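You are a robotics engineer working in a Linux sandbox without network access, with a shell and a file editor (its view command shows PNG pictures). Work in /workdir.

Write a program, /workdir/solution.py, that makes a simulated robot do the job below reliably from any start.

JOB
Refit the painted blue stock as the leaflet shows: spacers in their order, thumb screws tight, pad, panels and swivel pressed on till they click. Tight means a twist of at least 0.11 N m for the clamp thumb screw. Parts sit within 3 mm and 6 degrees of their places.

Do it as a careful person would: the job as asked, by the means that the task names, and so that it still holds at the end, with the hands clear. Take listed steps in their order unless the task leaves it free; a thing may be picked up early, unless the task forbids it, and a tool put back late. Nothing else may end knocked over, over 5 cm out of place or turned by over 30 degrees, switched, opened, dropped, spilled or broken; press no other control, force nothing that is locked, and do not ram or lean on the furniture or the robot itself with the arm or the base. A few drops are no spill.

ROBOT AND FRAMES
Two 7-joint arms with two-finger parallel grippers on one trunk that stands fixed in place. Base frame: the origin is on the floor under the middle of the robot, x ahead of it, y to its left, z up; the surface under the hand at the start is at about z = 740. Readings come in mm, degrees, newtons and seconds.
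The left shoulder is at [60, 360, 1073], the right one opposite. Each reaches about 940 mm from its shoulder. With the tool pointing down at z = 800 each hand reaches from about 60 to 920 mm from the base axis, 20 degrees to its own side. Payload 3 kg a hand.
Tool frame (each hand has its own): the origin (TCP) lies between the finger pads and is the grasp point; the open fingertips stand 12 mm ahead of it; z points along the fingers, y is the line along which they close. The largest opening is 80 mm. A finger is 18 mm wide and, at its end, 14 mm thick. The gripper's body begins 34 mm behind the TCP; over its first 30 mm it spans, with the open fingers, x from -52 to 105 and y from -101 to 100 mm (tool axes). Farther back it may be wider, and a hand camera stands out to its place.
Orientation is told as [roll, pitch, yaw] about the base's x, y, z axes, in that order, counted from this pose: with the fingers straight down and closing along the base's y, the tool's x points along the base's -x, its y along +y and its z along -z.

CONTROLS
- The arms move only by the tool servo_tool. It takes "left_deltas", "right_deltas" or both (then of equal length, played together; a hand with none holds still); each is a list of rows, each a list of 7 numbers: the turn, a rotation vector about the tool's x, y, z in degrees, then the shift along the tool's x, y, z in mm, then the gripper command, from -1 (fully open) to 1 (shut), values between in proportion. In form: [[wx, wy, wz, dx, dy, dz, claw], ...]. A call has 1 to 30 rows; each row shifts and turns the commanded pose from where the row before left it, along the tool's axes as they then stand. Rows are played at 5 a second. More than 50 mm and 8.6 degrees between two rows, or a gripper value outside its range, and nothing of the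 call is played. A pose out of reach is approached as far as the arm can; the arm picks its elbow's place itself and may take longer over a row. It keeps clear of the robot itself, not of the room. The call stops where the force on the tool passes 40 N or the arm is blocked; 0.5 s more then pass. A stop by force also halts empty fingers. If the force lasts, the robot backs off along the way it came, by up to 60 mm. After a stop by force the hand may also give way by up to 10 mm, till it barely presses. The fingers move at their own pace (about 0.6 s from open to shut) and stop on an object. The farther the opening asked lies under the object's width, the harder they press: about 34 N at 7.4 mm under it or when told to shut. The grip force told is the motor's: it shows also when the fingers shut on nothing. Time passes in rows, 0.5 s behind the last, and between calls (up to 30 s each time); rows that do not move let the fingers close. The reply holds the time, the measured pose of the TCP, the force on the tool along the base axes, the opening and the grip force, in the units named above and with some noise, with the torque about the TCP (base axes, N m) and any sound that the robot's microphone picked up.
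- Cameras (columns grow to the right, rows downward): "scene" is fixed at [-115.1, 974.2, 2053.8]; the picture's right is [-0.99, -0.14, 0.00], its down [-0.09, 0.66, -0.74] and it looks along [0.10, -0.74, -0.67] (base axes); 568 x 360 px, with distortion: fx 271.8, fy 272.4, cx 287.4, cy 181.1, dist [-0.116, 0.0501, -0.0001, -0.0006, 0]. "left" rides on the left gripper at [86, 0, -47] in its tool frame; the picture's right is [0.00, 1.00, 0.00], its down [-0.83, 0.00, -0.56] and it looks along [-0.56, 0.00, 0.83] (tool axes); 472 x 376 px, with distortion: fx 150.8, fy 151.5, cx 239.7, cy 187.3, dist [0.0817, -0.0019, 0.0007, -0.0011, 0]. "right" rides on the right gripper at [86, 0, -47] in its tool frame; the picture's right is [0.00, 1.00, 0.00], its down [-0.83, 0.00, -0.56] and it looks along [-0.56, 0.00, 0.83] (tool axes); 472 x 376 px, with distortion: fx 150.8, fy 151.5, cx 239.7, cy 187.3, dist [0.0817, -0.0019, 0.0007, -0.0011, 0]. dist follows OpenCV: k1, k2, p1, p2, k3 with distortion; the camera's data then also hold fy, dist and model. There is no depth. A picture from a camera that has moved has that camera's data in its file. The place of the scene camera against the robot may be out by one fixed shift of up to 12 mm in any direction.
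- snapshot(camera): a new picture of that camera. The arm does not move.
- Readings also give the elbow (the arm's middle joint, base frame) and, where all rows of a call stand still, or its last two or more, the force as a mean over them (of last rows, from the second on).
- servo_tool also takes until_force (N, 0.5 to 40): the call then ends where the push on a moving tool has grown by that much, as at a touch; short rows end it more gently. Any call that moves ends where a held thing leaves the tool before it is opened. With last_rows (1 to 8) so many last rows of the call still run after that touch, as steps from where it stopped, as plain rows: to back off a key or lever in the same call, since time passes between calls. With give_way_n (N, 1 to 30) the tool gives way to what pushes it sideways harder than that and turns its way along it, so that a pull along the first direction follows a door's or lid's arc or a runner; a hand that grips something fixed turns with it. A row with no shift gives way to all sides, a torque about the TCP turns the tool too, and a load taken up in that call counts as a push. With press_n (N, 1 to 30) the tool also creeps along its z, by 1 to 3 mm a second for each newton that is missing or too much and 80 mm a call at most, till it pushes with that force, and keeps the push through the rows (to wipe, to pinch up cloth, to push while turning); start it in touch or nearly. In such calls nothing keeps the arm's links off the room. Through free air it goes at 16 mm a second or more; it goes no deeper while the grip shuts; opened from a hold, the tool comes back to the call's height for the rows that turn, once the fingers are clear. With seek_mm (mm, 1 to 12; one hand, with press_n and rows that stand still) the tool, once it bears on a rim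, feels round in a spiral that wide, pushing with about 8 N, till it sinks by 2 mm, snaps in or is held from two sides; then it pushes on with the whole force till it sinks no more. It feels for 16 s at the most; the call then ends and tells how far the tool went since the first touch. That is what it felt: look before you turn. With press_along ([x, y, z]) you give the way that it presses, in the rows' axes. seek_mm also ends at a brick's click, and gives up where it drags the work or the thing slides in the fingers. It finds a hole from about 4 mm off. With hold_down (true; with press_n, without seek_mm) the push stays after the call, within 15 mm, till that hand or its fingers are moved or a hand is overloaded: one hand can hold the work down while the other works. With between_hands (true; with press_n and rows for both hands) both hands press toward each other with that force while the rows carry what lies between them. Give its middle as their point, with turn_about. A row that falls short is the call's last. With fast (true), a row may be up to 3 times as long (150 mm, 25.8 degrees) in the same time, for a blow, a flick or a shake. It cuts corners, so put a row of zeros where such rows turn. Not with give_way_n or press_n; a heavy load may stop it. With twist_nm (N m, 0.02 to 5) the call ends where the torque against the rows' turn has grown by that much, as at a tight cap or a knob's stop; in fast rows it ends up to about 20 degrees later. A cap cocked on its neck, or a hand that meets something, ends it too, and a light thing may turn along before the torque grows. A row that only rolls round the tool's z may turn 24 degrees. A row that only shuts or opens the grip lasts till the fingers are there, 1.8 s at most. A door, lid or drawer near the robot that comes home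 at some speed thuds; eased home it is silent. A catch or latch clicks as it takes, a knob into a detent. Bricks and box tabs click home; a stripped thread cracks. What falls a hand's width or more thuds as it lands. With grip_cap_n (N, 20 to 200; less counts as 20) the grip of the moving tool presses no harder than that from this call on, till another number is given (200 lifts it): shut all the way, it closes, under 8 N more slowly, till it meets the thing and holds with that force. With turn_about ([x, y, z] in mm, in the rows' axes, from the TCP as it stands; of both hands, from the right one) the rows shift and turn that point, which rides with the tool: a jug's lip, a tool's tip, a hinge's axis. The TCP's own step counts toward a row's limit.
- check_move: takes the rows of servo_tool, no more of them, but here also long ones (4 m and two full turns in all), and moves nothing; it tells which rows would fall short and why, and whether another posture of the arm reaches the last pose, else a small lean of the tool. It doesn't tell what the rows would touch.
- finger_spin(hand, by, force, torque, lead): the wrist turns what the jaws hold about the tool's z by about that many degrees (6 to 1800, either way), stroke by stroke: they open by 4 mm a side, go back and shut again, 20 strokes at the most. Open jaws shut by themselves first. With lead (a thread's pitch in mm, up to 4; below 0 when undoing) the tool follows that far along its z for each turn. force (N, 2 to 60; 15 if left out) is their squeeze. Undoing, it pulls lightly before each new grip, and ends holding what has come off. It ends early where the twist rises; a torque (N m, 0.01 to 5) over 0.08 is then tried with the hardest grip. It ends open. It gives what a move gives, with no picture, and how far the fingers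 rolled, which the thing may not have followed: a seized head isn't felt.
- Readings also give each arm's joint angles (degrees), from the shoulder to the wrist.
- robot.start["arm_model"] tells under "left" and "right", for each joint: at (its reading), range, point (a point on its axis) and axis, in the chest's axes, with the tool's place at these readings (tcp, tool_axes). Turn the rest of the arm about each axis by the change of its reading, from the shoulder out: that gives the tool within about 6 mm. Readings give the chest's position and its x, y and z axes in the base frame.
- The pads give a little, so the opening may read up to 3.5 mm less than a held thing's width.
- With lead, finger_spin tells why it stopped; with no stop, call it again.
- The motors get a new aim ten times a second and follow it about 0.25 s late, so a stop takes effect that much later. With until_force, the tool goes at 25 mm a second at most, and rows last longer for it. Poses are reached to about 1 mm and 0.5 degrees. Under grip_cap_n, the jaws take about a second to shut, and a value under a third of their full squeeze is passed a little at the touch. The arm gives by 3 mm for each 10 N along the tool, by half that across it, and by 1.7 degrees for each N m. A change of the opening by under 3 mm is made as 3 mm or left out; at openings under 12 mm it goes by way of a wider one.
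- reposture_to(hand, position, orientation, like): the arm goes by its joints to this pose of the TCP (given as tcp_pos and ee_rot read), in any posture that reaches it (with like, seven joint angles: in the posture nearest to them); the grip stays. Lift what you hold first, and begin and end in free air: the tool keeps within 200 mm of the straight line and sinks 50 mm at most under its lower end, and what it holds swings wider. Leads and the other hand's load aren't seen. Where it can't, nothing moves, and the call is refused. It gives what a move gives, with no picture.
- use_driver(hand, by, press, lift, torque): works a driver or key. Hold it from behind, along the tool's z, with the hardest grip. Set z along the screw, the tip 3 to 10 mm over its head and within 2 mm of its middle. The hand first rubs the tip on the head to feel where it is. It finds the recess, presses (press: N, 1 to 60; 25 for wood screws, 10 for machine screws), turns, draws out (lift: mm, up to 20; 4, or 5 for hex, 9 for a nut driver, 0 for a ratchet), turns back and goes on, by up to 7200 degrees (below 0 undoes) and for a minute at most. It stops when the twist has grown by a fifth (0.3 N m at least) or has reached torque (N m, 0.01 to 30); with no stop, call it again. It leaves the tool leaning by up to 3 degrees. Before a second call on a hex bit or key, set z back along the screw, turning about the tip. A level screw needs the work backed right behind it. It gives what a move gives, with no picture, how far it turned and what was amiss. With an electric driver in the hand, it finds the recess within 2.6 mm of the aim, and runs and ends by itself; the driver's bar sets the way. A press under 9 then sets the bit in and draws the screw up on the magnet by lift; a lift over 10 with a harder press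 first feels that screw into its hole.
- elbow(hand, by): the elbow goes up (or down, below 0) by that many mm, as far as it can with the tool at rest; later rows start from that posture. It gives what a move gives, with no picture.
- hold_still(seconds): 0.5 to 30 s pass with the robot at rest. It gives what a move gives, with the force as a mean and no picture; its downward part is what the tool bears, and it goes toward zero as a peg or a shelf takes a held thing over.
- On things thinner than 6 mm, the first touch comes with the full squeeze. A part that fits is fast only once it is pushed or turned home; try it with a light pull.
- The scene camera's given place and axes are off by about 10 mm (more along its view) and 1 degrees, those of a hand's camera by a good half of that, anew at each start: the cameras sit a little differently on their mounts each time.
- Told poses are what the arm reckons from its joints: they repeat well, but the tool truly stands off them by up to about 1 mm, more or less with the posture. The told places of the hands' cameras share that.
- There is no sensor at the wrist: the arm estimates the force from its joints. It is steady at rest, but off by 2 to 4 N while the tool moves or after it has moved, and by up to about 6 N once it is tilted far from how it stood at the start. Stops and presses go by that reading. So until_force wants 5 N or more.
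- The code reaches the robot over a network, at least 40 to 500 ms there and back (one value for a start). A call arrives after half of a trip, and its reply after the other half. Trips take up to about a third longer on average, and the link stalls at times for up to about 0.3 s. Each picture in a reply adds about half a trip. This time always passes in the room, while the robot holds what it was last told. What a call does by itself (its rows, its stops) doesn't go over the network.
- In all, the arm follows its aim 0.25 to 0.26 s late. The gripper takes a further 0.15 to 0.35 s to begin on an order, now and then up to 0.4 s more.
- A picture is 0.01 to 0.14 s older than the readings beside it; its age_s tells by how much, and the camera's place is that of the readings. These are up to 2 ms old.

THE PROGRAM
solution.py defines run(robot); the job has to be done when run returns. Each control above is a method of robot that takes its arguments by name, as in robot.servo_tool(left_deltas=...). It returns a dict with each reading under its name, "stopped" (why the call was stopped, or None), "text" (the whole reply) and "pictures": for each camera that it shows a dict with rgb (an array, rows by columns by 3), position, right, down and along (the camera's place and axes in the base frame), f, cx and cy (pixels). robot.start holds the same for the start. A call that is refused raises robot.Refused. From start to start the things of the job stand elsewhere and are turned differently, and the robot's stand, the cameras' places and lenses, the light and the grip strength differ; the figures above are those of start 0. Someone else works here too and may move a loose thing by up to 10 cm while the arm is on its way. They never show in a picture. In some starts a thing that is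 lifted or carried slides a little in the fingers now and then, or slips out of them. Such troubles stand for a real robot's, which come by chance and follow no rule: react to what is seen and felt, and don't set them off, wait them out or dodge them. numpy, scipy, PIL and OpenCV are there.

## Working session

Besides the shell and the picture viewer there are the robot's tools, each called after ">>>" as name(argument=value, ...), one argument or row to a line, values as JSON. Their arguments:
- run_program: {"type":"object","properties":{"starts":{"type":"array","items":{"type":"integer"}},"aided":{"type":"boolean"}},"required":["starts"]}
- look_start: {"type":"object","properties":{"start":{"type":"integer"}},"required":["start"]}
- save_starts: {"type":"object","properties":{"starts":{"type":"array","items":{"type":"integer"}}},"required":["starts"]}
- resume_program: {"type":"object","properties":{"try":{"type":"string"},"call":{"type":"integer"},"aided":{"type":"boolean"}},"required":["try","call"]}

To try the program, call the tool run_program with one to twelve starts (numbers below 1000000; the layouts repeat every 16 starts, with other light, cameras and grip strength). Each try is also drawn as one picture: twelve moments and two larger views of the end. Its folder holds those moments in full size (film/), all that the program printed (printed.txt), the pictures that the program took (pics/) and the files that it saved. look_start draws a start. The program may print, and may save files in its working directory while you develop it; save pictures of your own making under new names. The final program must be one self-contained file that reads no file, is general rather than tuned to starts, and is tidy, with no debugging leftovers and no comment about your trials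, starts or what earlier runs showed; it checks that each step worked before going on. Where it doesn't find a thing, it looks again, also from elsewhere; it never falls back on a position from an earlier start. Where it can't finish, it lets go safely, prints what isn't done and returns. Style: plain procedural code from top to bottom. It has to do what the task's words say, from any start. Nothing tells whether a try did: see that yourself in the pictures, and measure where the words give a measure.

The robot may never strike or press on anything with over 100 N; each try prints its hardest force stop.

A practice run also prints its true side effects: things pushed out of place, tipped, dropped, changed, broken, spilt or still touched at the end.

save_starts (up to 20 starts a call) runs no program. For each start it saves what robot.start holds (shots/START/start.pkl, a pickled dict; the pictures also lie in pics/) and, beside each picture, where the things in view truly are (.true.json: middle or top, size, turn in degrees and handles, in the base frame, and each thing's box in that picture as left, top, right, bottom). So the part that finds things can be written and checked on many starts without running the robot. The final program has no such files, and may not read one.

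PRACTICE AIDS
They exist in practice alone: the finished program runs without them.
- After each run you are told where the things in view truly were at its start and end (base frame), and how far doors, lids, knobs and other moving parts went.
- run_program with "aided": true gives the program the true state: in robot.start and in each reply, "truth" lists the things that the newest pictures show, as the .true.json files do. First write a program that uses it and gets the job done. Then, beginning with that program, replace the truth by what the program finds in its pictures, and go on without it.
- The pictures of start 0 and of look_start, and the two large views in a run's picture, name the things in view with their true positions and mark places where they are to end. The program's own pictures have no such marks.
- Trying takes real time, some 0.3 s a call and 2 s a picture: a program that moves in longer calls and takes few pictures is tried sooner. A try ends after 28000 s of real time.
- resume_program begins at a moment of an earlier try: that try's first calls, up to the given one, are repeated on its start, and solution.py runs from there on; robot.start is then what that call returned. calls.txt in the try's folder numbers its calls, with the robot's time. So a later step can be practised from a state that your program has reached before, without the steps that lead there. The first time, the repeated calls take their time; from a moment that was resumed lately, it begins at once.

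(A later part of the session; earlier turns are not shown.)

```bash
cd /workdir && ./opt.sh "MAXTRY=3" && cat src/h_handle.py src/j_run.py
```

```text
# ---------------------------------------------------------------- handling parts

def approach(hand, name, p, R, jaws):
    """Lowers the fingers beside a loose part, after a last look whether it is still there.

    The pose counts as a failure until the caller strikes it off.
    """
    S["failures"].append((p, R))
    travel(hand, p, R, jaws)
    if forget_missing([snap(hand)], [name]):
        raise Trouble("the %s has been moved" % name)
    settle(hand, p, R, guard=9, step=5)
    if np.linalg.norm(tool(hand)[0] - p) > 2.5:
        raise Trouble("the fingers did not get down beside the %s" % name)


def pick(hand, name, grasp):
    approach(hand, name, *chain(S["poses"][name], grasp["pose"]), grasp["jaws"])
    width = grip(hand, 0)
    if abs(width - grasp["width"]) > 3.5:
        grip(hand, grasp["jaws"])
        raise Trouble("the %s was not gripped well" % name)
    S["failures"].pop()
    S["held"][hand] = [name, inverse(grasp["pose"]), width, S["poses"].pop(name)]
    if shift(hand, 12 * Z, step=4):
        check_grip(hand)
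        raise Trouble("the %s did not come up" % name)


def holding_pose(hand, pose):
    """Where the tool has to be for the held part to be in this pose."""
    return chain(pose, inverse(S["held"][hand][1]))


def let_go(hand, spread=12.0, aside=0 * Z):
    name, held, width = S["held"].pop(hand)[:3]
    S["poses"][name] = chain(tool(hand), held)
    S["jaws"][hand] = width + spread
    shift(hand, 0.0, rest=4)
    if aside.any():
        shift(hand, aside)
    shift(hand, 25 * Z, step=8)


def touch_down(hand, pose):
    """Brings the held part down until it bears on what it is to lie on in this pose."""
    travel(hand, *holding_pose(hand, pose))
    look_in_hand(hand)
    p, R = holding_pose(hand, pose)
    if settle(hand, p + 15 * Z, R, guard=9, step=5):
        check_grip(hand)
        raise Trouble("something is in the way of the %s" % S["held"][hand][0])
    feel(hand, -21 * Z)
    check_grip(hand)


def rearrange(hand, name, away=0.0):
    """Carries a part to a free place from which it can go straight to its seat, or else nudges it so that it can
    be gripped. One that has fallen over goes by way of the other hand. Returns whether any of this could be done."""
    if has_fallen(name, S["poses"][name]):
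        park(hand)
        stroke, plan = None, rescue(hand, name)
    else:
        stroke = levelling_stroke(hand, name)
        plan = None if stroke else relocation(hand, name, away)
    if plan:
        carry(hand, name, *plan)
        return True
    return nudge(hand, name, stroke or pushing_stroke(hand, name))


def nudge(hand, name, stroke):
    """Does a planned stroke, if there is one. Returns whether there was."""
    if not stroke:
        return False
    start, by, after = stroke
    approach(hand, name, *start, 0)
    S["failures"].pop()
    short = np.linalg.norm(by) - feel(hand, by, 7, 4)
    S["poses"][name] = after[0] - short * unit(by) * vec(1, 1, 0), after[1]
    shift(hand, -4 * unit(by) if by[2] == 0 else 4 * Z, step=2)
    shift(hand, 30 * Z, step=10)
    return True


def push_clear(hand, name):
    """Pushes a stray part that the fingers have missed twice to a roomier place. Returns whether it did."""
    missed = sum(np.linalg.norm(p - S["poses"][name][0]) < 45 for p, _ in S["failures"])
    stroke = missed > 1 and "home" not in PARTS[name] and pushing_stroke(hand, name)
    if stroke:
        S["failures"].clear()
    return nudge(hand, name, stroke)


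def set_aside(name, away=0.0):
    hand = hand_for(name)
    take_over(hand)
    locate(hand, name)
    if not rearrange(hand, name, away):
        raise Trouble("there is no way to move the %s" % name)


def carry(hand, name, grasp, place):
    pick(hand, name, grasp.get("given", grasp))
    if "given" in grasp:
        pass_on(hand, grasp, place)
        hand = other(hand)
    if name == "swivel":
        return drop_in(hand, name)
    touch_down(hand, place)
    let_go(hand)


def pass_on(giver, grasp, place):
    """The other hand comes in from its side and grips the part that the giver holds up; the giver then leaves."""
    taker, name = other(giver), S["held"][giver][0]
    travel(giver, *holding_pose(giver, grasp["meeting"]))
    shift(giver, 0.0, rest=1)
    check_grip(giver)
    p, R = chain(chain(tool(giver), S["held"][giver][1]), grasp["pose"])
    travel(taker, p - 60 * R[:, 2] + 150 * SIDE[taker] * Y, R, grasp["jaws"])
    stopped = move(taker, p - 60 * R[:, 2], step=15) or settle(taker, p, guard=9, step=5)
    missed = stopped or abs(grip(taker, 0) - grasp["width"]) > 3.5
    if missed:
        S["failures"].append(chain(S["held"][giver][3], grasp["given"]["pose"]))
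    else:
        del S["held"][giver]
        S["held"][taker] = [name, inverse(grasp["pose"]), opening(taker), place]
    hand, jaws = (taker, grasp["jaws"]) if missed else (giver, grasp["given"]["jaws"])
    grip(hand, jaws)
    shift(hand, -60 * tool(hand)[1][:, 2], step=8)
    shift(hand, 150 * SIDE[hand] * Y)
    park(hand)
    if missed:
        raise Trouble("the %s was not passed on" % name)


def clear_zones(name):
    """Moves other parts, the small ones first, out of the zones where the hands have yet to work."""
    for stray in loose()[::-1] * 3:
        pose = S["poses"][stray]
        points = on_bench(at(pose, PARTS[stray]["hull"]))[:, :2]
        inside = [((points > zone.min(0)[:2]) & (points < zone.max(0)[:2])).all(1).any()
                  for zone in zones_to_keep(stray)]
        if stray != name and not on_stock(stray, pose) and any(inside):
            set_aside(stray)


def make_room(hand, name):
    """Moves a part's nearest loose neighbour away, or else pushes the part as far as can be done.

    Returns whether either could be done.
    """
    strays = [stray for stray in loose() if stray != name and "home" not in PARTS[stray]]
    distance, stray = min(((np.linalg.norm(S["poses"][stray][0] - S["poses"][name][0]), stray) for stray in strays),
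                          default=(math.inf, None))
    if distance < 140 and stray not in S["stuck"]:
        S["stuck"].add(stray)
        set_aside(stray, 120.0)
        S["stuck"].remove(stray)
        take_over(hand)
        return True
    return nudge(hand, name, pushing_stroke(hand, name, last_resort=True))


def fetch(hand, name):
    """Takes up a part in a grip that suits its seat; where there is none, it or its neighbour is moved first."""
    for _ in range(8):
        locate(hand, name)
        if push_clear(hand, name):
            continue
        grasp = direct_grasp(hand, name)
        if grasp:
            return pick(hand, name, grasp)
        if not (rearrange(hand, name) or make_room(hand, name)):
            break
    raise Trouble("the %s cannot be gripped for its seat" % name)


def withdraw():
    """After a mishap: notes where a part has dropped, lays back what is still held and takes the hands up."""
    for hand in HANDS:
        take_pose_as_aim(hand)
    for hand in HANDS:
        if hand in S["held"] and abs(opening(hand) - S["held"][hand][2]) > 3:
            name, held, _, origin = S["held"].pop(hand)
            p, R = chain(tool(hand), held)
            drop = 0.0 if on_stock(name, (p, R)) else clearance(height_map(), (p, R), PARTS[name]["hull"])
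            S["poses"][name] = origin if np.linalg.norm((p - origin[0])[:2]) < 10 else (p - max(drop, 0) * Z, R)
            S["upset"].add(name)
        if hand in S["held"]:
            try:
                park(other(hand))
                touch_down(hand, S["held"][hand][3])
            except Trouble:
                feel(hand, -70 * Z, step=3)
            let_go(hand)
        shift(hand, max(0.0, 865 - tool(hand)[0][2]) * Z, step=10)


# ---------------------------------------------------------------- the job

ORDER = (*SPACERS, "recoil pad", "cheek rest", *SCREWS, "rubber panel", "carbon panel", "swivel")
SLIDING = (*SPACERS, "cheek rest")


def recover(name):
    """Looks how a part lies after a mishap, and sets it upright if it has fallen over."""
    for _ in range(6):
        hand = hand_for(name)
        take_over(hand)
        locate(hand, name)
        if not has_fallen(name, S["poses"][name]):
            return S["upset"].remove(name)
        if not rearrange(hand, name):
            break
    raise Trouble("the %s cannot be set upright" % name)


def bring(hand, name):
    if name == "recoil pad":
        return bring_pad(hand, name)
    fetch(hand, name)
    if name in SPACERS:
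        slide_in(hand, on_the_stock(ROD_MIDDLE, ROD_TIPS - 4, 0), S["stock"][1][:, 1], 22, 0.5)
    elif name == "cheek rest":
        slide_in(hand, on_the_stock(COMB - 63.3, PARTS[name]["seat"][1], 0), S["stock"][1][:, 0], 35, 4.0)
    else:
        drop_in(hand, name)


def drive_home(hand, name):
    """Pushes, presses or turns a part home. Returns False if one that is to latch or come tight has not."""
    if name in SCREWS:
        return tighten(hand, name)
    push = {"plate": push_plate, "cheek": push_cheek_rest}.get(PARTS[name]["kind"], press_on_top)
    if name in SLIDING or not S["latched"]:
        push(hand, name)
    return name in SLIDING or S["latched"]


def is_home(hand, name):
    """Looks whether a part sits in its seat.

    The blue cheek rest does not stand out against the blue stock, so it counts where it was felt.
    """
    felt = S["poses"][name]
    views = look_at_seat(hand, name)
    S["poses"][name] = felt if name == "cheek rest" else seat(name)
    if name != "cheek rest" and not measure(name, views):
        raise Trouble("the %s is not in its seat" % name)
    return np.abs(at(inverse(seat(name)), S["poses"][name][0])).max() < (2.5 if name in SLIDING else 4)


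def refit(name):
    """Tries to bring one part home. Returns whether it is."""
    surveyed = S["stale"] or name not in S["poses"]
    if surveyed:
        survey()
    if name not in S["poses"]:
        raise Trouble("the %s is nowhere to be seen" % name)
    for part in loose():
        if part in S["upset"] and not (part == "cheek rest" and on_stock(part, S["poses"][part])):
            recover(part)
    begun = on_stock(name, S["poses"][name])
    if not begun and PARTS[name]["kind"] in ("plate", "cheek"):
        clear_zones(name)
    hand = hand_for(name)
    take_over(hand)
    views = look_at_seat(hand, name)
    if not surveyed and forget_missing(views, loose()):
        raise Trouble("a part has been moved")
    if not begun:
        S["latched"] = False
        bring(hand, name)
    fast = drive_home(hand, name)
    return is_home(hand, name) and fast


def prepare():
    find_stock()
    for hand in HANDS[::-1]:
        calibrate(hand)
    S["poses"] = {name: home(name) for name in PARTS if "home" in PARTS[name]}
    return True


def secure_screws():
    """Takes thumb screws off the very edge of the board, from which the least jolt would roll them."""
    if S["stale"]:
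        survey()
    for name in sorted((name for name in SCREWS if name in S["poses"]), key=lambda name: S["poses"][name][0][0]):
        if S["poses"][name][0][2] > BOARD + 7 and from_the_edge(S["poses"][name][0]) < 12:
            hand = hand_for(name)
            take_over(hand)
            locate(hand, name)
            plan = relocation(hand, name, 0.0)
            if plan:
                carry(hand, name, *plan)
    return True


def stand_clear():
    park("right")
    travel("left", bench(vec(10, -30, 1000))[0], upright(), 80)
    return True


def persist(job, *names, tries=10):
    """Runs a step until it reports success, clearing up after each mishap. Returns whether it did."""
    for _ in range(tries):
        try:
            if job(*names):
                return True
        except Exception as trouble:
            print("trying again:", trouble)
            withdraw()
            S["upset"].update(names)
            S["stale"] = "slipped" not in str(trouble)
    return False


def run(robot):
    S.update(robot=robot, reply=robot.start, command={}, aim={}, jaws={}, mount={}, white={}, held={}, poses={},
             done=set(), upset=set(), stuck=set(), failures=[], surveys=0, stale=True)
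    for hand in HANDS:
        S["jaws"][hand], S["mount"][hand], S["white"][hand] = 80, np.zeros(6), vec(136, 125, 110)
        take_pose_as_aim(hand)
    if persist(prepare, tries=3):
        persist(secure_screws, tries=3)
        for name in ORDER:
            S["latched"] = False
            if not persist(refit, name):
                break
            S["done"].add(name)
        persist(stand_clear, tries=2)
    left = [name for name in ORDER if name not in S["done"]]
    print("not done: " + ", ".join(left) if left else "done")
```

>>> run_program(
  starts=[209,210],
  aided=true,
)

```text
start 209: the program ran to its end; ended at 1557 s after 1049 calls; force stops 0; side effects: none; picture: runs/089_start209/film.png
truly, at the start (base frame, mm): white butt spacer middle [585.0, -214.0, 771.0], turned 0.0 degrees; grey butt spacer middle [585.0, -109.0, 771.0], turned 0.0 degrees; orange butt spacer middle [585.0, -162.0, 771.0], turned 0.0 degrees; blue cheek rest middle [417.0, -44.0, 771.0], turned 140.0 degrees; black recoil pad middle [585.0, -268.0, 771.0], turned 0.0 degrees; clamp thumb screw middle [358.0, 242.0, 749.0], turned -129.0 degrees; clamp thumb screw middle [474.0, 114.0, 765.0], turned -51.0 degrees; carbon side panel middle [637.0, 502.0, 764.0], turned -179.0 degrees; rubber grip panel middle [444.0, 339.0, 762.0], turned 69.0 degrees; push button swivel middle [419.0, 395.0, 784.0], turned 0.0 degrees; blue butt stock middle [576.0, 192.0, 785.0], turned -90.0 degrees; beige work board middle [530.0, 120.0, 764.0], turned -90.0 degrees; stock leaflet middle [813.0, 136.0, 873.0], turned -89.0 degrees
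truly, at the end (base frame, mm): white butt spacer middle [577.0, 21.0, 784.0], turned 0.0 degrees; grey butt spacer middle [577.0, 13.0, 784.0], turned 0.0 degrees; orange butt spacer middle [577.0, 5.0, 784.0], turned 0.0 degrees; blue cheek rest middle [537.0, 119.0, 785.0], turned -90.0 degrees; black recoil pad middle [577.0, -12.0, 785.0], turned 0.0 degrees; clamp thumb screw middle [550.0, 79.0, 808.0], turned 123.0 degrees; clamp thumb screw middle [550.0, 157.0, 808.0], turned -147.0 degrees; carbon side panel middle [600.0, 145.0, 805.0], turned 90.0 degrees; rubber grip panel middle [601.0, 291.0, 806.0], turned 89.0 degrees; push button swivel middle [608.0, 49.0, 815.0], turned -92.0 degrees; blue butt stock middle [576.0, 193.0, 785.0], turned -90.0 degrees; beige work board middle [530.0, 121.0, 764.0], turned -90.0 degrees; stock leaflet middle [813.0, 136.0, 873.0], turned -89.0 degrees
trying again: the carbon panel has slipped
done

start 210: the program ran to its end; ended at 1858 s after 1180 calls; force stops 0; side effects: none; picture: runs/089_start210/film.png
truly, at the start (base frame, mm): white butt spacer middle [635.0, -264.0, 771.0], turned 0.0 degrees; grey butt spacer middle [635.0, -159.0, 771.0], turned 0.0 degrees; orange butt spacer middle [635.0, -212.0, 771.0], turned 0.0 degrees; blue cheek rest middle [466.0, -235.0, 771.0], turned 93.0 degrees; black recoil pad middle [635.0, -318.0, 771.0], turned 0.0 degrees; clamp thumb screw middle [739.0, 278.0, 765.0], turned -77.0 degrees; clamp thumb screw middle [459.0, 192.0, 765.0], turned -54.0 degrees; carbon side panel middle [680.0, 420.0, 764.0], turned -90.0 degrees; rubber grip panel middle [617.0, 392.0, 762.0], turned -178.0 degrees; push button swivel middle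 [469.0, 345.0, 784.0], turned 0.0 degrees; blue butt stock middle [626.0, 143.0, 785.0], turned -90.0 degrees; beige work board middle [580.0, 70.0, 764.0], turned -90.0 degrees
truly, at the end (base frame, mm): white butt spacer middle [624.0, -27.0, 784.0], turned -1.0 degrees; grey butt spacer middle [624.0, -35.0, 784.0], turned -1.0 degrees; orange butt spacer middle [624.0, -43.0, 784.0], turned -1.0 degrees; blue cheek rest middle [586.0, 71.0, 785.0], turned -91.0 degrees; black recoil pad middle [623.0, -60.0, 785.0], turned -1.0 degrees; clamp thumb screw middle [598.0, 32.0, 808.0], turned 176.0 degrees; clamp thumb screw middle [599.0, 110.0, 808.0], turned 46.0 degrees; carbon side panel middle [649.0, 97.0, 805.0], turned -91.0 degrees; rubber grip panel middle [651.0, 243.0, 806.0], turned 88.0 degrees; push button swivel middle [655.0, 0.0, 815.0], turned -93.0 degrees; blue butt stock middle [626.0, 145.0, 785.0], turned -91.0 degrees; beige work board middle [580.0, 72.0, 764.0], turned -90.0 degrees; stock leaflet middle [928.0, 192.0, 873.0], turned -88.0 degrees
done
```

```bash
cd /workdir && cat src/b_motion.py; sed -n '820,960p' runs/088_start210/calls.txt | awk '{printf "%s:%s:%s ", $1,$2,substr($4,1,5)} END {print ""}'
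```

```text
# ---------------------------------------------------------------- moving the arms

STIFFNESS = 2.2


def call(name, **arguments):
    S["reply"] = getattr(S["robot"], name)(**arguments)
    return listen(S["reply"])


def listen(reply):
    """Keeps track of whether the part in work is latched: it snaps as it goes home and pops when it comes out."""
    for line in reply["text"].split("\n"):
        for sound in re.findall("snap|click|pop", line) if line.startswith("heard") else ():
            S["latched"] = sound != "pop"
    return reply


def tool(hand):
    reply = S["reply"]
    R = Rotation.from_euler("xyz", reply[hand + "_ee_rot"], degrees=True).as_matrix()
    return np.array(reply[hand + "_tcp_pos"], float), R @ DOWN


def force(hand):
    return np.array(S["reply"][hand + "_ft_force"], float)


def opening(hand):
    return S["reply"][hand + "_grip_width"]


def other(hand):
    return HANDS[hand == "left"]


def take_pose_as_aim(hand):
    S["command"][hand] = S["aim"][hand] = tool(hand)


def row(hand, spin=(0, 0, 0), shift=(0, 0, 0)):
    return [*map(float, spin), *map(float, shift), float(np.clip(1 - S["jaws"][hand] / 40, -1, 1))]


def rows_between(hand, start, end, step, spin=8.0):
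    whole = angle_of(start[1].T @ end[1])
    count = max(1, math.ceil(max(np.linalg.norm(end[0] - start[0]) / step, np.linalg.norm(whole) / spin)))
    shift = (end[0] - start[0]) / count
    return [row(hand, whole / count, (start[1] @ turn(whole * i / count)).T @ shift) for i in range(count)]


def move(hand, p, R=None, jaws=None, step=45.0, guard=None, rest=0, via=()):
    """Moves along straight lines; with guard it ends at a touch. Returns whether it was stopped."""
    start = S["command"][hand]
    p = np.asarray(p, float)
    R = S["aim"][hand][1] if R is None else R
    if jaws is not None:
        S["jaws"][hand] = jaws
    poses = [start, *via, (p, R)]
    rows = [r for a, b in zip(poses, poses[1:]) for r in rows_between(hand, a, b, step)] + [row(hand)] * rest
    extra = {"until_force": guard} if guard else {}
    for first in range(0, len(rows), 30):
        stopped = call("servo_tool", **{hand + "_deltas": rows[first:first + 30]}, **extra)["stopped"]
        if stopped:
            break
    now = tool(hand)
    if stopped:
        way = p - start[0]
        gentle = guard and "changed by" in stopped and not via and np.linalg.norm(angle_of(start[1].T @ R)) < 1.5
        reached = start[0] + way * ((now[0] - start[0]) @ way) / max(way @ way, 1e-9)
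        S["command"][hand] = (reached, R) if gentle else now
        S["aim"][hand] = (S["command"][hand][0], R if gentle else now[1])
        return True
    miss, skew = now[0] - p, angle_of(R.T @ now[1])
    far = np.linalg.norm(miss) > 1.5 or np.linalg.norm(skew) > 1.5
    share = 1.0 if far else 0.5
    S["command"][hand] = (p + share * miss, R @ turn(share * skew))
    S["aim"][hand] = (p, R)
    return False


def shift(hand, by, **options):
    return move(hand, S["aim"][hand][0] + by, **options)


def settle(hand, p, R=None, **options):
    """Moves, then corrects the small miss that is left. Returns whether it was stopped."""
    stopped = move(hand, p, R, **options)
    for _ in range(4):
        now = tool(hand)
        skew = np.linalg.norm(angle_of(S["aim"][hand][1].T @ now[1]))
        if stopped or (np.abs(now[0] - p).max() < 0.45 and skew < 0.35):
            break
        stopped = move(hand, p, guard=options.get("guard"))
    return stopped


def feel(hand, by, limit=5.0, step=1.5):
    """Creeps on until a touch; the aim then lies where the tool has got to. Returns how far that is."""
    start, R = S["aim"][hand]
    shift(hand, by, step=step, guard=limit)
    went = (tool(hand)[0] - start) @ unit(by)
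    S["aim"][hand] = (start + went * unit(by), R)
    return went


def press(hand, way, newtons, **options):
    R = S["aim"][hand][1]
    call("servo_tool", **{hand + "_deltas": [row(hand)] * 3}, press_n=newtons,
         press_along=[float(v) for v in R.T @ way], **options)
    S["aim"][hand] = (tool(hand)[0], R)
    S["command"][hand] = (tool(hand)[0] + way * newtons / STIFFNESS, R)


def shift_both(left, right, step=3.0):
    count = max(1, math.ceil(max(np.linalg.norm(left), np.linalg.norm(right)) / step))
    rows = {}
    for hand, by in zip(HANDS, (left, right)):
        p, R = S["command"][hand]
        rows[hand + "_deltas"] = [row(hand, shift=R.T @ by / count)] * count + [row(hand)] * 2
        S["command"][hand] = S["aim"][hand] = (p + by, R)
    if call("servo_tool", **rows)["stopped"]:
        raise Trouble("the two hands were stopped")


def both_places():
    return np.array([tool(hand)[0] for hand in HANDS])


def both_forces():
    return np.array([force(hand) for hand in HANDS])


def settle_both(goals, across):
    """Brings both hands to their goals and leaves their squeeze, along across, as it is."""
    for attempt in range(5):
        misses = goals - both_places()
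        misses += np.outer((misses @ across).mean() - misses @ across, across)
        if attempt and np.abs(misses).max() < 0.45:
            break
        shift_both(*misses)


def grip(hand, jaws):
    S["jaws"][hand] = jaws
    call("servo_tool", **{hand + "_deltas": [row(hand)]})
    return opening(hand)


def check_grip(hand):
    if hand in S["held"]:
        name, _, width, _ = S["held"][hand]
        if "left the tool" in (S["reply"]["stopped"] or "") or abs(opening(hand) - width) > 3:
            S["held"][hand][2] = math.inf
            raise Trouble("the %s has slipped" % name)
820:1100.1:snaps 821:1100.5:check 822:1106.3:servo 823:1107.3:servo 824:1110.3:servo 825:1112.9:servo 826:1113.9:servo 827:1114.1:check 828:1120.0:servo 829:1121.2:servo 830:1121.5:snaps 831:1121.9:check 832:1123.5:servo 833:1124.6:servo 834:1124.9:snaps 835:1125.3:check 836:1127.1:servo 837:1128.3:servo 838:1128.5:snaps 839:1128.9:check 840:1130.5:servo 841:1131.7:servo 842:1132.0:snaps 843:1132.4:check 844:1134.2:servo 845:1134.4:check 846:1138.2:servo 847:1140.1:servo 848:1140.4:snaps 849:1140.8:check 850:1143.0:servo 851:1144.2:servo 852:1144.5:snaps 853:1144.9:check 854:1146.7:servo 855:1147.8:servo 856:1148.1:snaps 857:1148.9:check 858:1150.9:servo 859:1151.3:check 860:1155.1:servo 861:1156.8:servo 862:1158.0:servo 863:1158.2:snaps 864:1158.6:check 865:1159.8:servo 866:1161.0:servo 867:1161.3:snaps 868:1161.7:check 869:1162.9:servo 870:1164.0:servo 871:1164.3:snaps 872:1164.7:check 873:1170.5:servo 874:1171.5:servo 875:1174.6:servo 876:1177.2:servo 877:1178.2:servo 878:1178.4:check 879:1184.2:servo 880:1185.4:servo 881:1185.7:snaps 882:1186.1:check 883:1187.7:servo 884:1188.8:servo 885:1189.1:snaps 886:1189.5:check 887:1191.4:servo 888:1192.6:servo 889:1192.8:snaps 890:1193.2:check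 891:1194.8:servo 892:1196.0:servo 893:1196.3:snaps 894:1196.7:check 895:1198.3:servo 896:1198.6:check 897:1201.8:servo 898:1202.9:servo 899:1203.2:snaps 900:1203.6:check 901:1205.6:servo 902:1206.8:servo 903:1207.0:snaps 904:1207.5:check 905:1209.2:servo 906:1210.4:servo 907:1210.7:snaps 908:1211.5:check 909:1213.7:servo 910:1214.1:check 911:1217.5:servo 912:1218.6:servo 913:1218.9:snaps 914:1219.3:check 915:1220.5:servo 916:1221.7:servo 917:1221.9:snaps 918:1222.3:check 919:1223.5:servo 920:1224.7:servo 921:1225.0:snaps 922:1225.4:check 923:1231.2:servo 924:1232.2:servo 925:1235.3:servo 926:1237.9:servo 927:1238.9:servo 928:1239.1:check 929:1244.9:servo 930:1246.1:servo 931:1246.3:snaps 932:1246.8:check 933:1248.5:servo 934:1249.6:servo 935:1249.9:snaps 936:1250.3:check 937:1252.3:servo 938:1253.5:servo 939:1253.8:snaps 940:1254.2:check 941:1255.8:servo 942:1257.0:servo 943:1257.2:snaps 944:1257.6:check 945:1259.4:servo 946:1259.6:check 947:1263.0:servo 948:1264.2:servo 949:1264.5:snaps 950:1264.9:check 951:1266.8:servo 952:1268.0:servo 953:1268.3:snaps 954:1268.7:check 955:1270.5:servo 956:1271.7:servo 957:1271.9:snaps 958:1272.7:check 959:1275.1:servo 960:1275.5:check 
```

```bash
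cd /workdir && cat src/g_look.py; ls runs/088_start210/pics | tail -8; cat runs/088_start210/pics/$(ls runs/088_start210/pics | grep json | tail -1)
```

```text
# ---------------------------------------------------------------- looking

STOCK_SIGHTS = ((0, 0, 0, 210), (60, 0, 0, 210), (0, 0, -25, 200), (0, -25, 0, 170), (-60, 0, 15, 190),
                (-120, 0, 0, 210), (-180, 0, -45, 210))
STATIONS = {"left": ((-130, 80, 15), (20, 130, 0), (20, 330, 0), (-130, 310, 15)),
            "right": ((-130, -140, 15), (20, -300, 0), (-130, -400, 15))}
STATION_SHIFTS = ((0, 0, 0), (-30, 60, -35), (25, -60, -35))
CLOSE_PLACES = ((-15, 55, 125), (-70, 0, 125), (-15, -55, 125))
CLOSE_TURNS = ((0, 0), (0, -12), (50, 0), (-50, 0), (95, 0), (-95, 0))
FAR_TURNS = ((50, -15), (-50, -15), (95, -15), (-95, -15), (-135, -10), (-170, 0))
SLIDES = (-14, 14, -28, 28)
BIG_FIRST = ("cheek rest", "recoil pad", *SPACERS, "carbon panel", "rubber panel", *SCREWS, "swivel")


def camera_pose(hand, place, R):
    """Tool pose with the camera at this place, or as much higher as is safe."""
    pose = (place - R @ CAMERA, R)
    return raised(pose, free_height(hand, [pose], 80))


def look(hand, pose):
    """A list with the picture from this tool pose; it is empty where the arm does not reach."""
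    if strain(hand, pose) == math.inf or not reachable(hand, [pose]):
        return []
    travel(hand, *pose, 80)
    shift(hand, 0.0, rest=1)
    return [snap(hand)]


def close_views(hand, centre):
    """Pictures of a point from three sides, with the hand turned the way that lets it come nearest."""
    def cost(poses):
        return sum(min(strain(hand, pose), 60) + (pose[0][2] - centre[2]) / 4 for pose in poses)

    def round_it(yaw, pitch):
        return [camera_pose(hand, centre + turn(yaw * Z) @ place, upright(yaw, 0, pitch)) for place in CLOSE_PLACES]

    for turns in (CLOSE_TURNS, CLOSE_TURNS + FAR_TURNS):
        poses = min((round_it(SIDE[hand] * yaw, pitch) for yaw, pitch in turns), key=cost)
        if sum(strain(hand, pose) < math.inf for pose in poses) > 1:
            break
    nearest_first = sorted((poses, poses[::-1]), key=lambda order: np.linalg.norm(order[0][0] - tool(hand)[0]))[0]
    views = [view for pose in nearest_first for view in look(hand, pose)]
    if len(views) < 2:
        raise Trouble("the %s hand cannot get a close look" % hand)
    return views


def place_bench(stock):
    S["stock"] = stock
    S["bench"] = stock[0] * vec(1, 1, 0), turn(heading(stock[1][:, 0]) * Z)
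    S["leaflet"], S["leaflet score"] = bench(vec(125, -50, 0)), 0.3


def find_stock():
    start = S["robot"].start["pictures"]
    views = [view_of(start[hand], hand, tool=tool(hand), jaws=opening(hand)) for hand in HANDS if hand in start]
    for hand, y in (("left", 150), ("right", -150), ("left", 350), ("right", -350), (None, None)):
        pose, score = spot_stock(views)
        if score > 0.5:
            return place_bench(pose)
        if hand:
            move(other(hand), vec(450, -500 * SIDE[hand], 1100), upright())
            move(hand, vec(520, y, 1100), upright(), rest=1)
            views = [snap(hand)]
    raise Trouble("the stock is nowhere to be seen")


def calibrate(hand):
    """Finds how the hand's camera sits on its mount, and the stock with it, from all round the stock."""
    take_over(hand)
    for attempt in range(3):
        target = at(S["stock"], vec(0, -52 + (40 - 15 * attempt) * SIDE[hand], 19))
        views = []
        for yaw, roll, pitch, far in STOCK_SIGHTS:
            turns = [upright(SIDE[hand] * yaw, SIDE[hand] * roll, share * pitch) for share in (1, 0.7)]
            poses = [camera_pose(hand, target - far * R @ SIGHT, R) for R in turns]
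            views += look(hand, poses[0] if strain(hand, poses[0]) < math.inf else poses[1])
        S["white"][hand], masks, fits = board_colour(views), [covered(view) for view in views], []
        for depth in (0, 12, -12, 24):
            S["mount"][hand] = vec(0, 0, depth, 0, 0, 0)
            rough = spot_stock(views[:1])[0] or S["stock"]
            found = fit(STOCK, rough, views, masks, vec(5, 5, 2, 0.5, 0.5, 2), (10, 8, 6, 4, 2.5, 1.5, 1.5, 1.5), 5.0)
            fits.append((*found, S["mount"][hand]))
        pose, support, S["mount"][hand] = max(fits, key=lambda result: result[1])
        if support > 0.6:
            return place_bench(pose)
    raise Trouble("the %s camera could not be checked against the stock" % hand)


def loose():
    return [name for name in BIG_FIRST if name in S["poses"] and name not in S["done"]]


def shows(view, name):
    """Whether a picture shows most of a part's place from well above."""
    pose = S["poses"][name]
    sight = eye(view)[0] - pose[0]
    uv = project(view, at(pose, PARTS[name]["pieces"][0]))
    steep = np.linalg.norm(sight) < 1.5 * sight[2]
    return steep and np.mean(sample(masks_for(name, pose, [view])[0], uv, 1) == 0) > 0.6


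def forget_missing(views, names):
    """Forgets the places of parts that these pictures show to be gone. Returns whether there were any."""
    gone = []
    for name in names:
        pose, near = S["poses"][name], [view for view in views if shows(view, name)]
        if near and name != "swivel" and not on_stock(name, pose):
            share = agreement(looks(name, pose), pose, near, masks_for(name, pose, near))
            if share is not None and share < 0.08:
                gone.append(name)
    for name in gone:
        del S["poses"][name]
    return bool(gone)


def survey():
    """Looks over the whole bench for the leaflet and for the parts that are not where they were."""
    views, aside = [], STATION_SHIFTS[S["surveys"] % len(STATION_SHIFTS)]
    S["surveys"] += 1
    S["stale"] = False
    for hand in sorted(HANDS, key=lambda hand: abs(tool(hand)[0][1])):
        take_over(hand)
        for x, y, pitch in STATIONS[hand]:
            views += look(hand, camera_pose(hand, bench(vec(x, y, 985) + aside)[0], upright(0, 0, pitch)))
    leaflet, score = spot_leaflet(views)
    if score > S["leaflet score"]:
        S["leaflet"], S["leaflet score"] = leaflet, score
    forget_missing(views, loose())
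    for name in BIG_FIRST:
        if name not in S["poses"]:
            pose, score = recognise(name, views)
            if score > GOOD / 2:
                S["poses"][name] = pose


def refit_stock(views):
    """Updates the stock's pose; the parts on it ride along. Beyond its play between the pegs, the board has slid."""
    masks = [covered(view, standing()[1:]) for view in views]
    pose, support = fit(STOCK, S["stock"], views, masks, vec(3, 3, 1, 0.3, 0.3, 2), (7, 5, 3, 2, 1.5, 1.5))
    if support < 0.5:
        raise Trouble("the stock is not where it was")
    slide = (pose[0] - S["bench"][0]) * vec(1, 1, 0)
    slide *= np.linalg.norm(slide) > 7
    for name, (p, R) in S["poses"].items():
        if on_stock(name, (p, R)):
            S["poses"][name] = chain(pose, chain(inverse(S["stock"]), (p, R)))
        elif floor_under(p) == BOARD:
            S["poses"][name] = p + slide, R
    S["stock"], S["bench"] = pose, (S["bench"][0] + slide, S["bench"][1])


def look_at_seat(hand, name):
    views = close_views(hand, at(S["stock"], vec(0, np.clip(PARTS[name]["seat"][1], -150, 60), 25)))
    refit_stock(views)
    return views


def measure(name, views):
    """Refines a part's pose from close pictures. Returns whether it was there."""
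    known, kind = S["poses"][name], PARTS[name]["kind"]
    guesses, free = [known], not on_stock(name, known)
    if free and kind == "plate":
        guesses += [(at(known, slide * X), known[1]) for slide in SLIDES]
    elif free and kind != "swivel" and not has_fallen(name, known):
        level = turn((heading(known[1][:, 0]) if kind != "screw" else 0) * Z)
        slides = (0, *SLIDES) if kind == "cheek" else (0,)
        guesses += [(known[0] + slide * level[:, 1], level @ tilt) for tilt in usual_tilts(name) for slide in slides]
    pose, score = best_fit(name, guesses, views)
    if name in S["upset"] or (score < 2 * GOOD and len(guesses) > 1 and kind != "plate"):
        pose, score = max((pose, score), recognise(name, views), key=lambda result: result[1])
    if score < GOOD:
        del S["poses"][name]
        return False
    if name == "recoil pad" and name in S["upset"] and free:
        facing = max((pose, (pose[0], pose[1] @ turn(180 * Z))), key=lambda either: hole_darkness(either, views))
        pose = best_fit(name, [facing], views)[0]
    if kind == "screw" and abs(pose[1][2, 2]) < 0.9:
        across = unit(np.cross(pose[1][:, 2], Z))
        pose = pose[0], np.c_[np.cross(across, pose[1][:, 2]), across, pose[1][:, 2]]
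    S["poses"][name] = pose
    return True


def locate(hand, name):
    """Measures a part from close by, following it where it lies a little way off."""
    for _ in range(3):
        expected = S["poses"][name][0]
        try:
            views = close_views(hand, expected)
        except Trouble:
            del S["poses"][name]
            raise
        if not measure(name, views):
            pose, score = recognise(name, views)
            if score < GOOD / 2:
                break
            S["poses"][name] = pose
        elif np.linalg.norm(S["poses"][name][0] - expected) < 25:
            return
    S["poses"].pop(name, None)
    raise Trouble("the %s is not where it was" % name)


def look_in_hand(hand):
    """Refines the pose of the held part between the fingers, where it may have slid."""
    check_grip(hand)
    name, held = S["held"][hand][:2]
    if PARTS[name]["kind"] == "plate":
        return
    view = snap(hand)
    view.update(told=chain(inverse(view["tool"]), view["told"]), tool=(np.zeros(3), np.eye(3)))
    roll = 5 if PARTS[name]["kind"] == "panel" else 0.7
    fits = [fit(PARTS[name], (held[0] + slide * Z, held[1]), [view], [covered(view)], vec(0.6, 0.5, 2.5, roll, 2.5, 1),
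                (4, 2.5, 1.5, 1.5)) for slide in (0, 3.5, 7)]
    pose, support = max(fits, key=lambda result: result[1] - 0.01 * np.linalg.norm(result[0][0] - held[0]))
    if support > 0.35:
        S["held"][hand][1] = pose
980_left.json
980_left.png
991_left.json
991_left.png
995_left.json
995_left.png
999_left.json
999_left.png
{"position": [614.1, 531.6, 949.8], "right": [0.0025, 1.0, -0.0005], "down": [0.8237, -0.0018, 0.567], "along": [0.567, -0.0019, -0.8237], "f": 150.8, "cx": 239.7, "cy": 187.3, "fy": 151.5, "dist": [0.0817, -0.0019, 0.0007, -0.0011, 0], "model": "radial", "age_s": 0.037}
```

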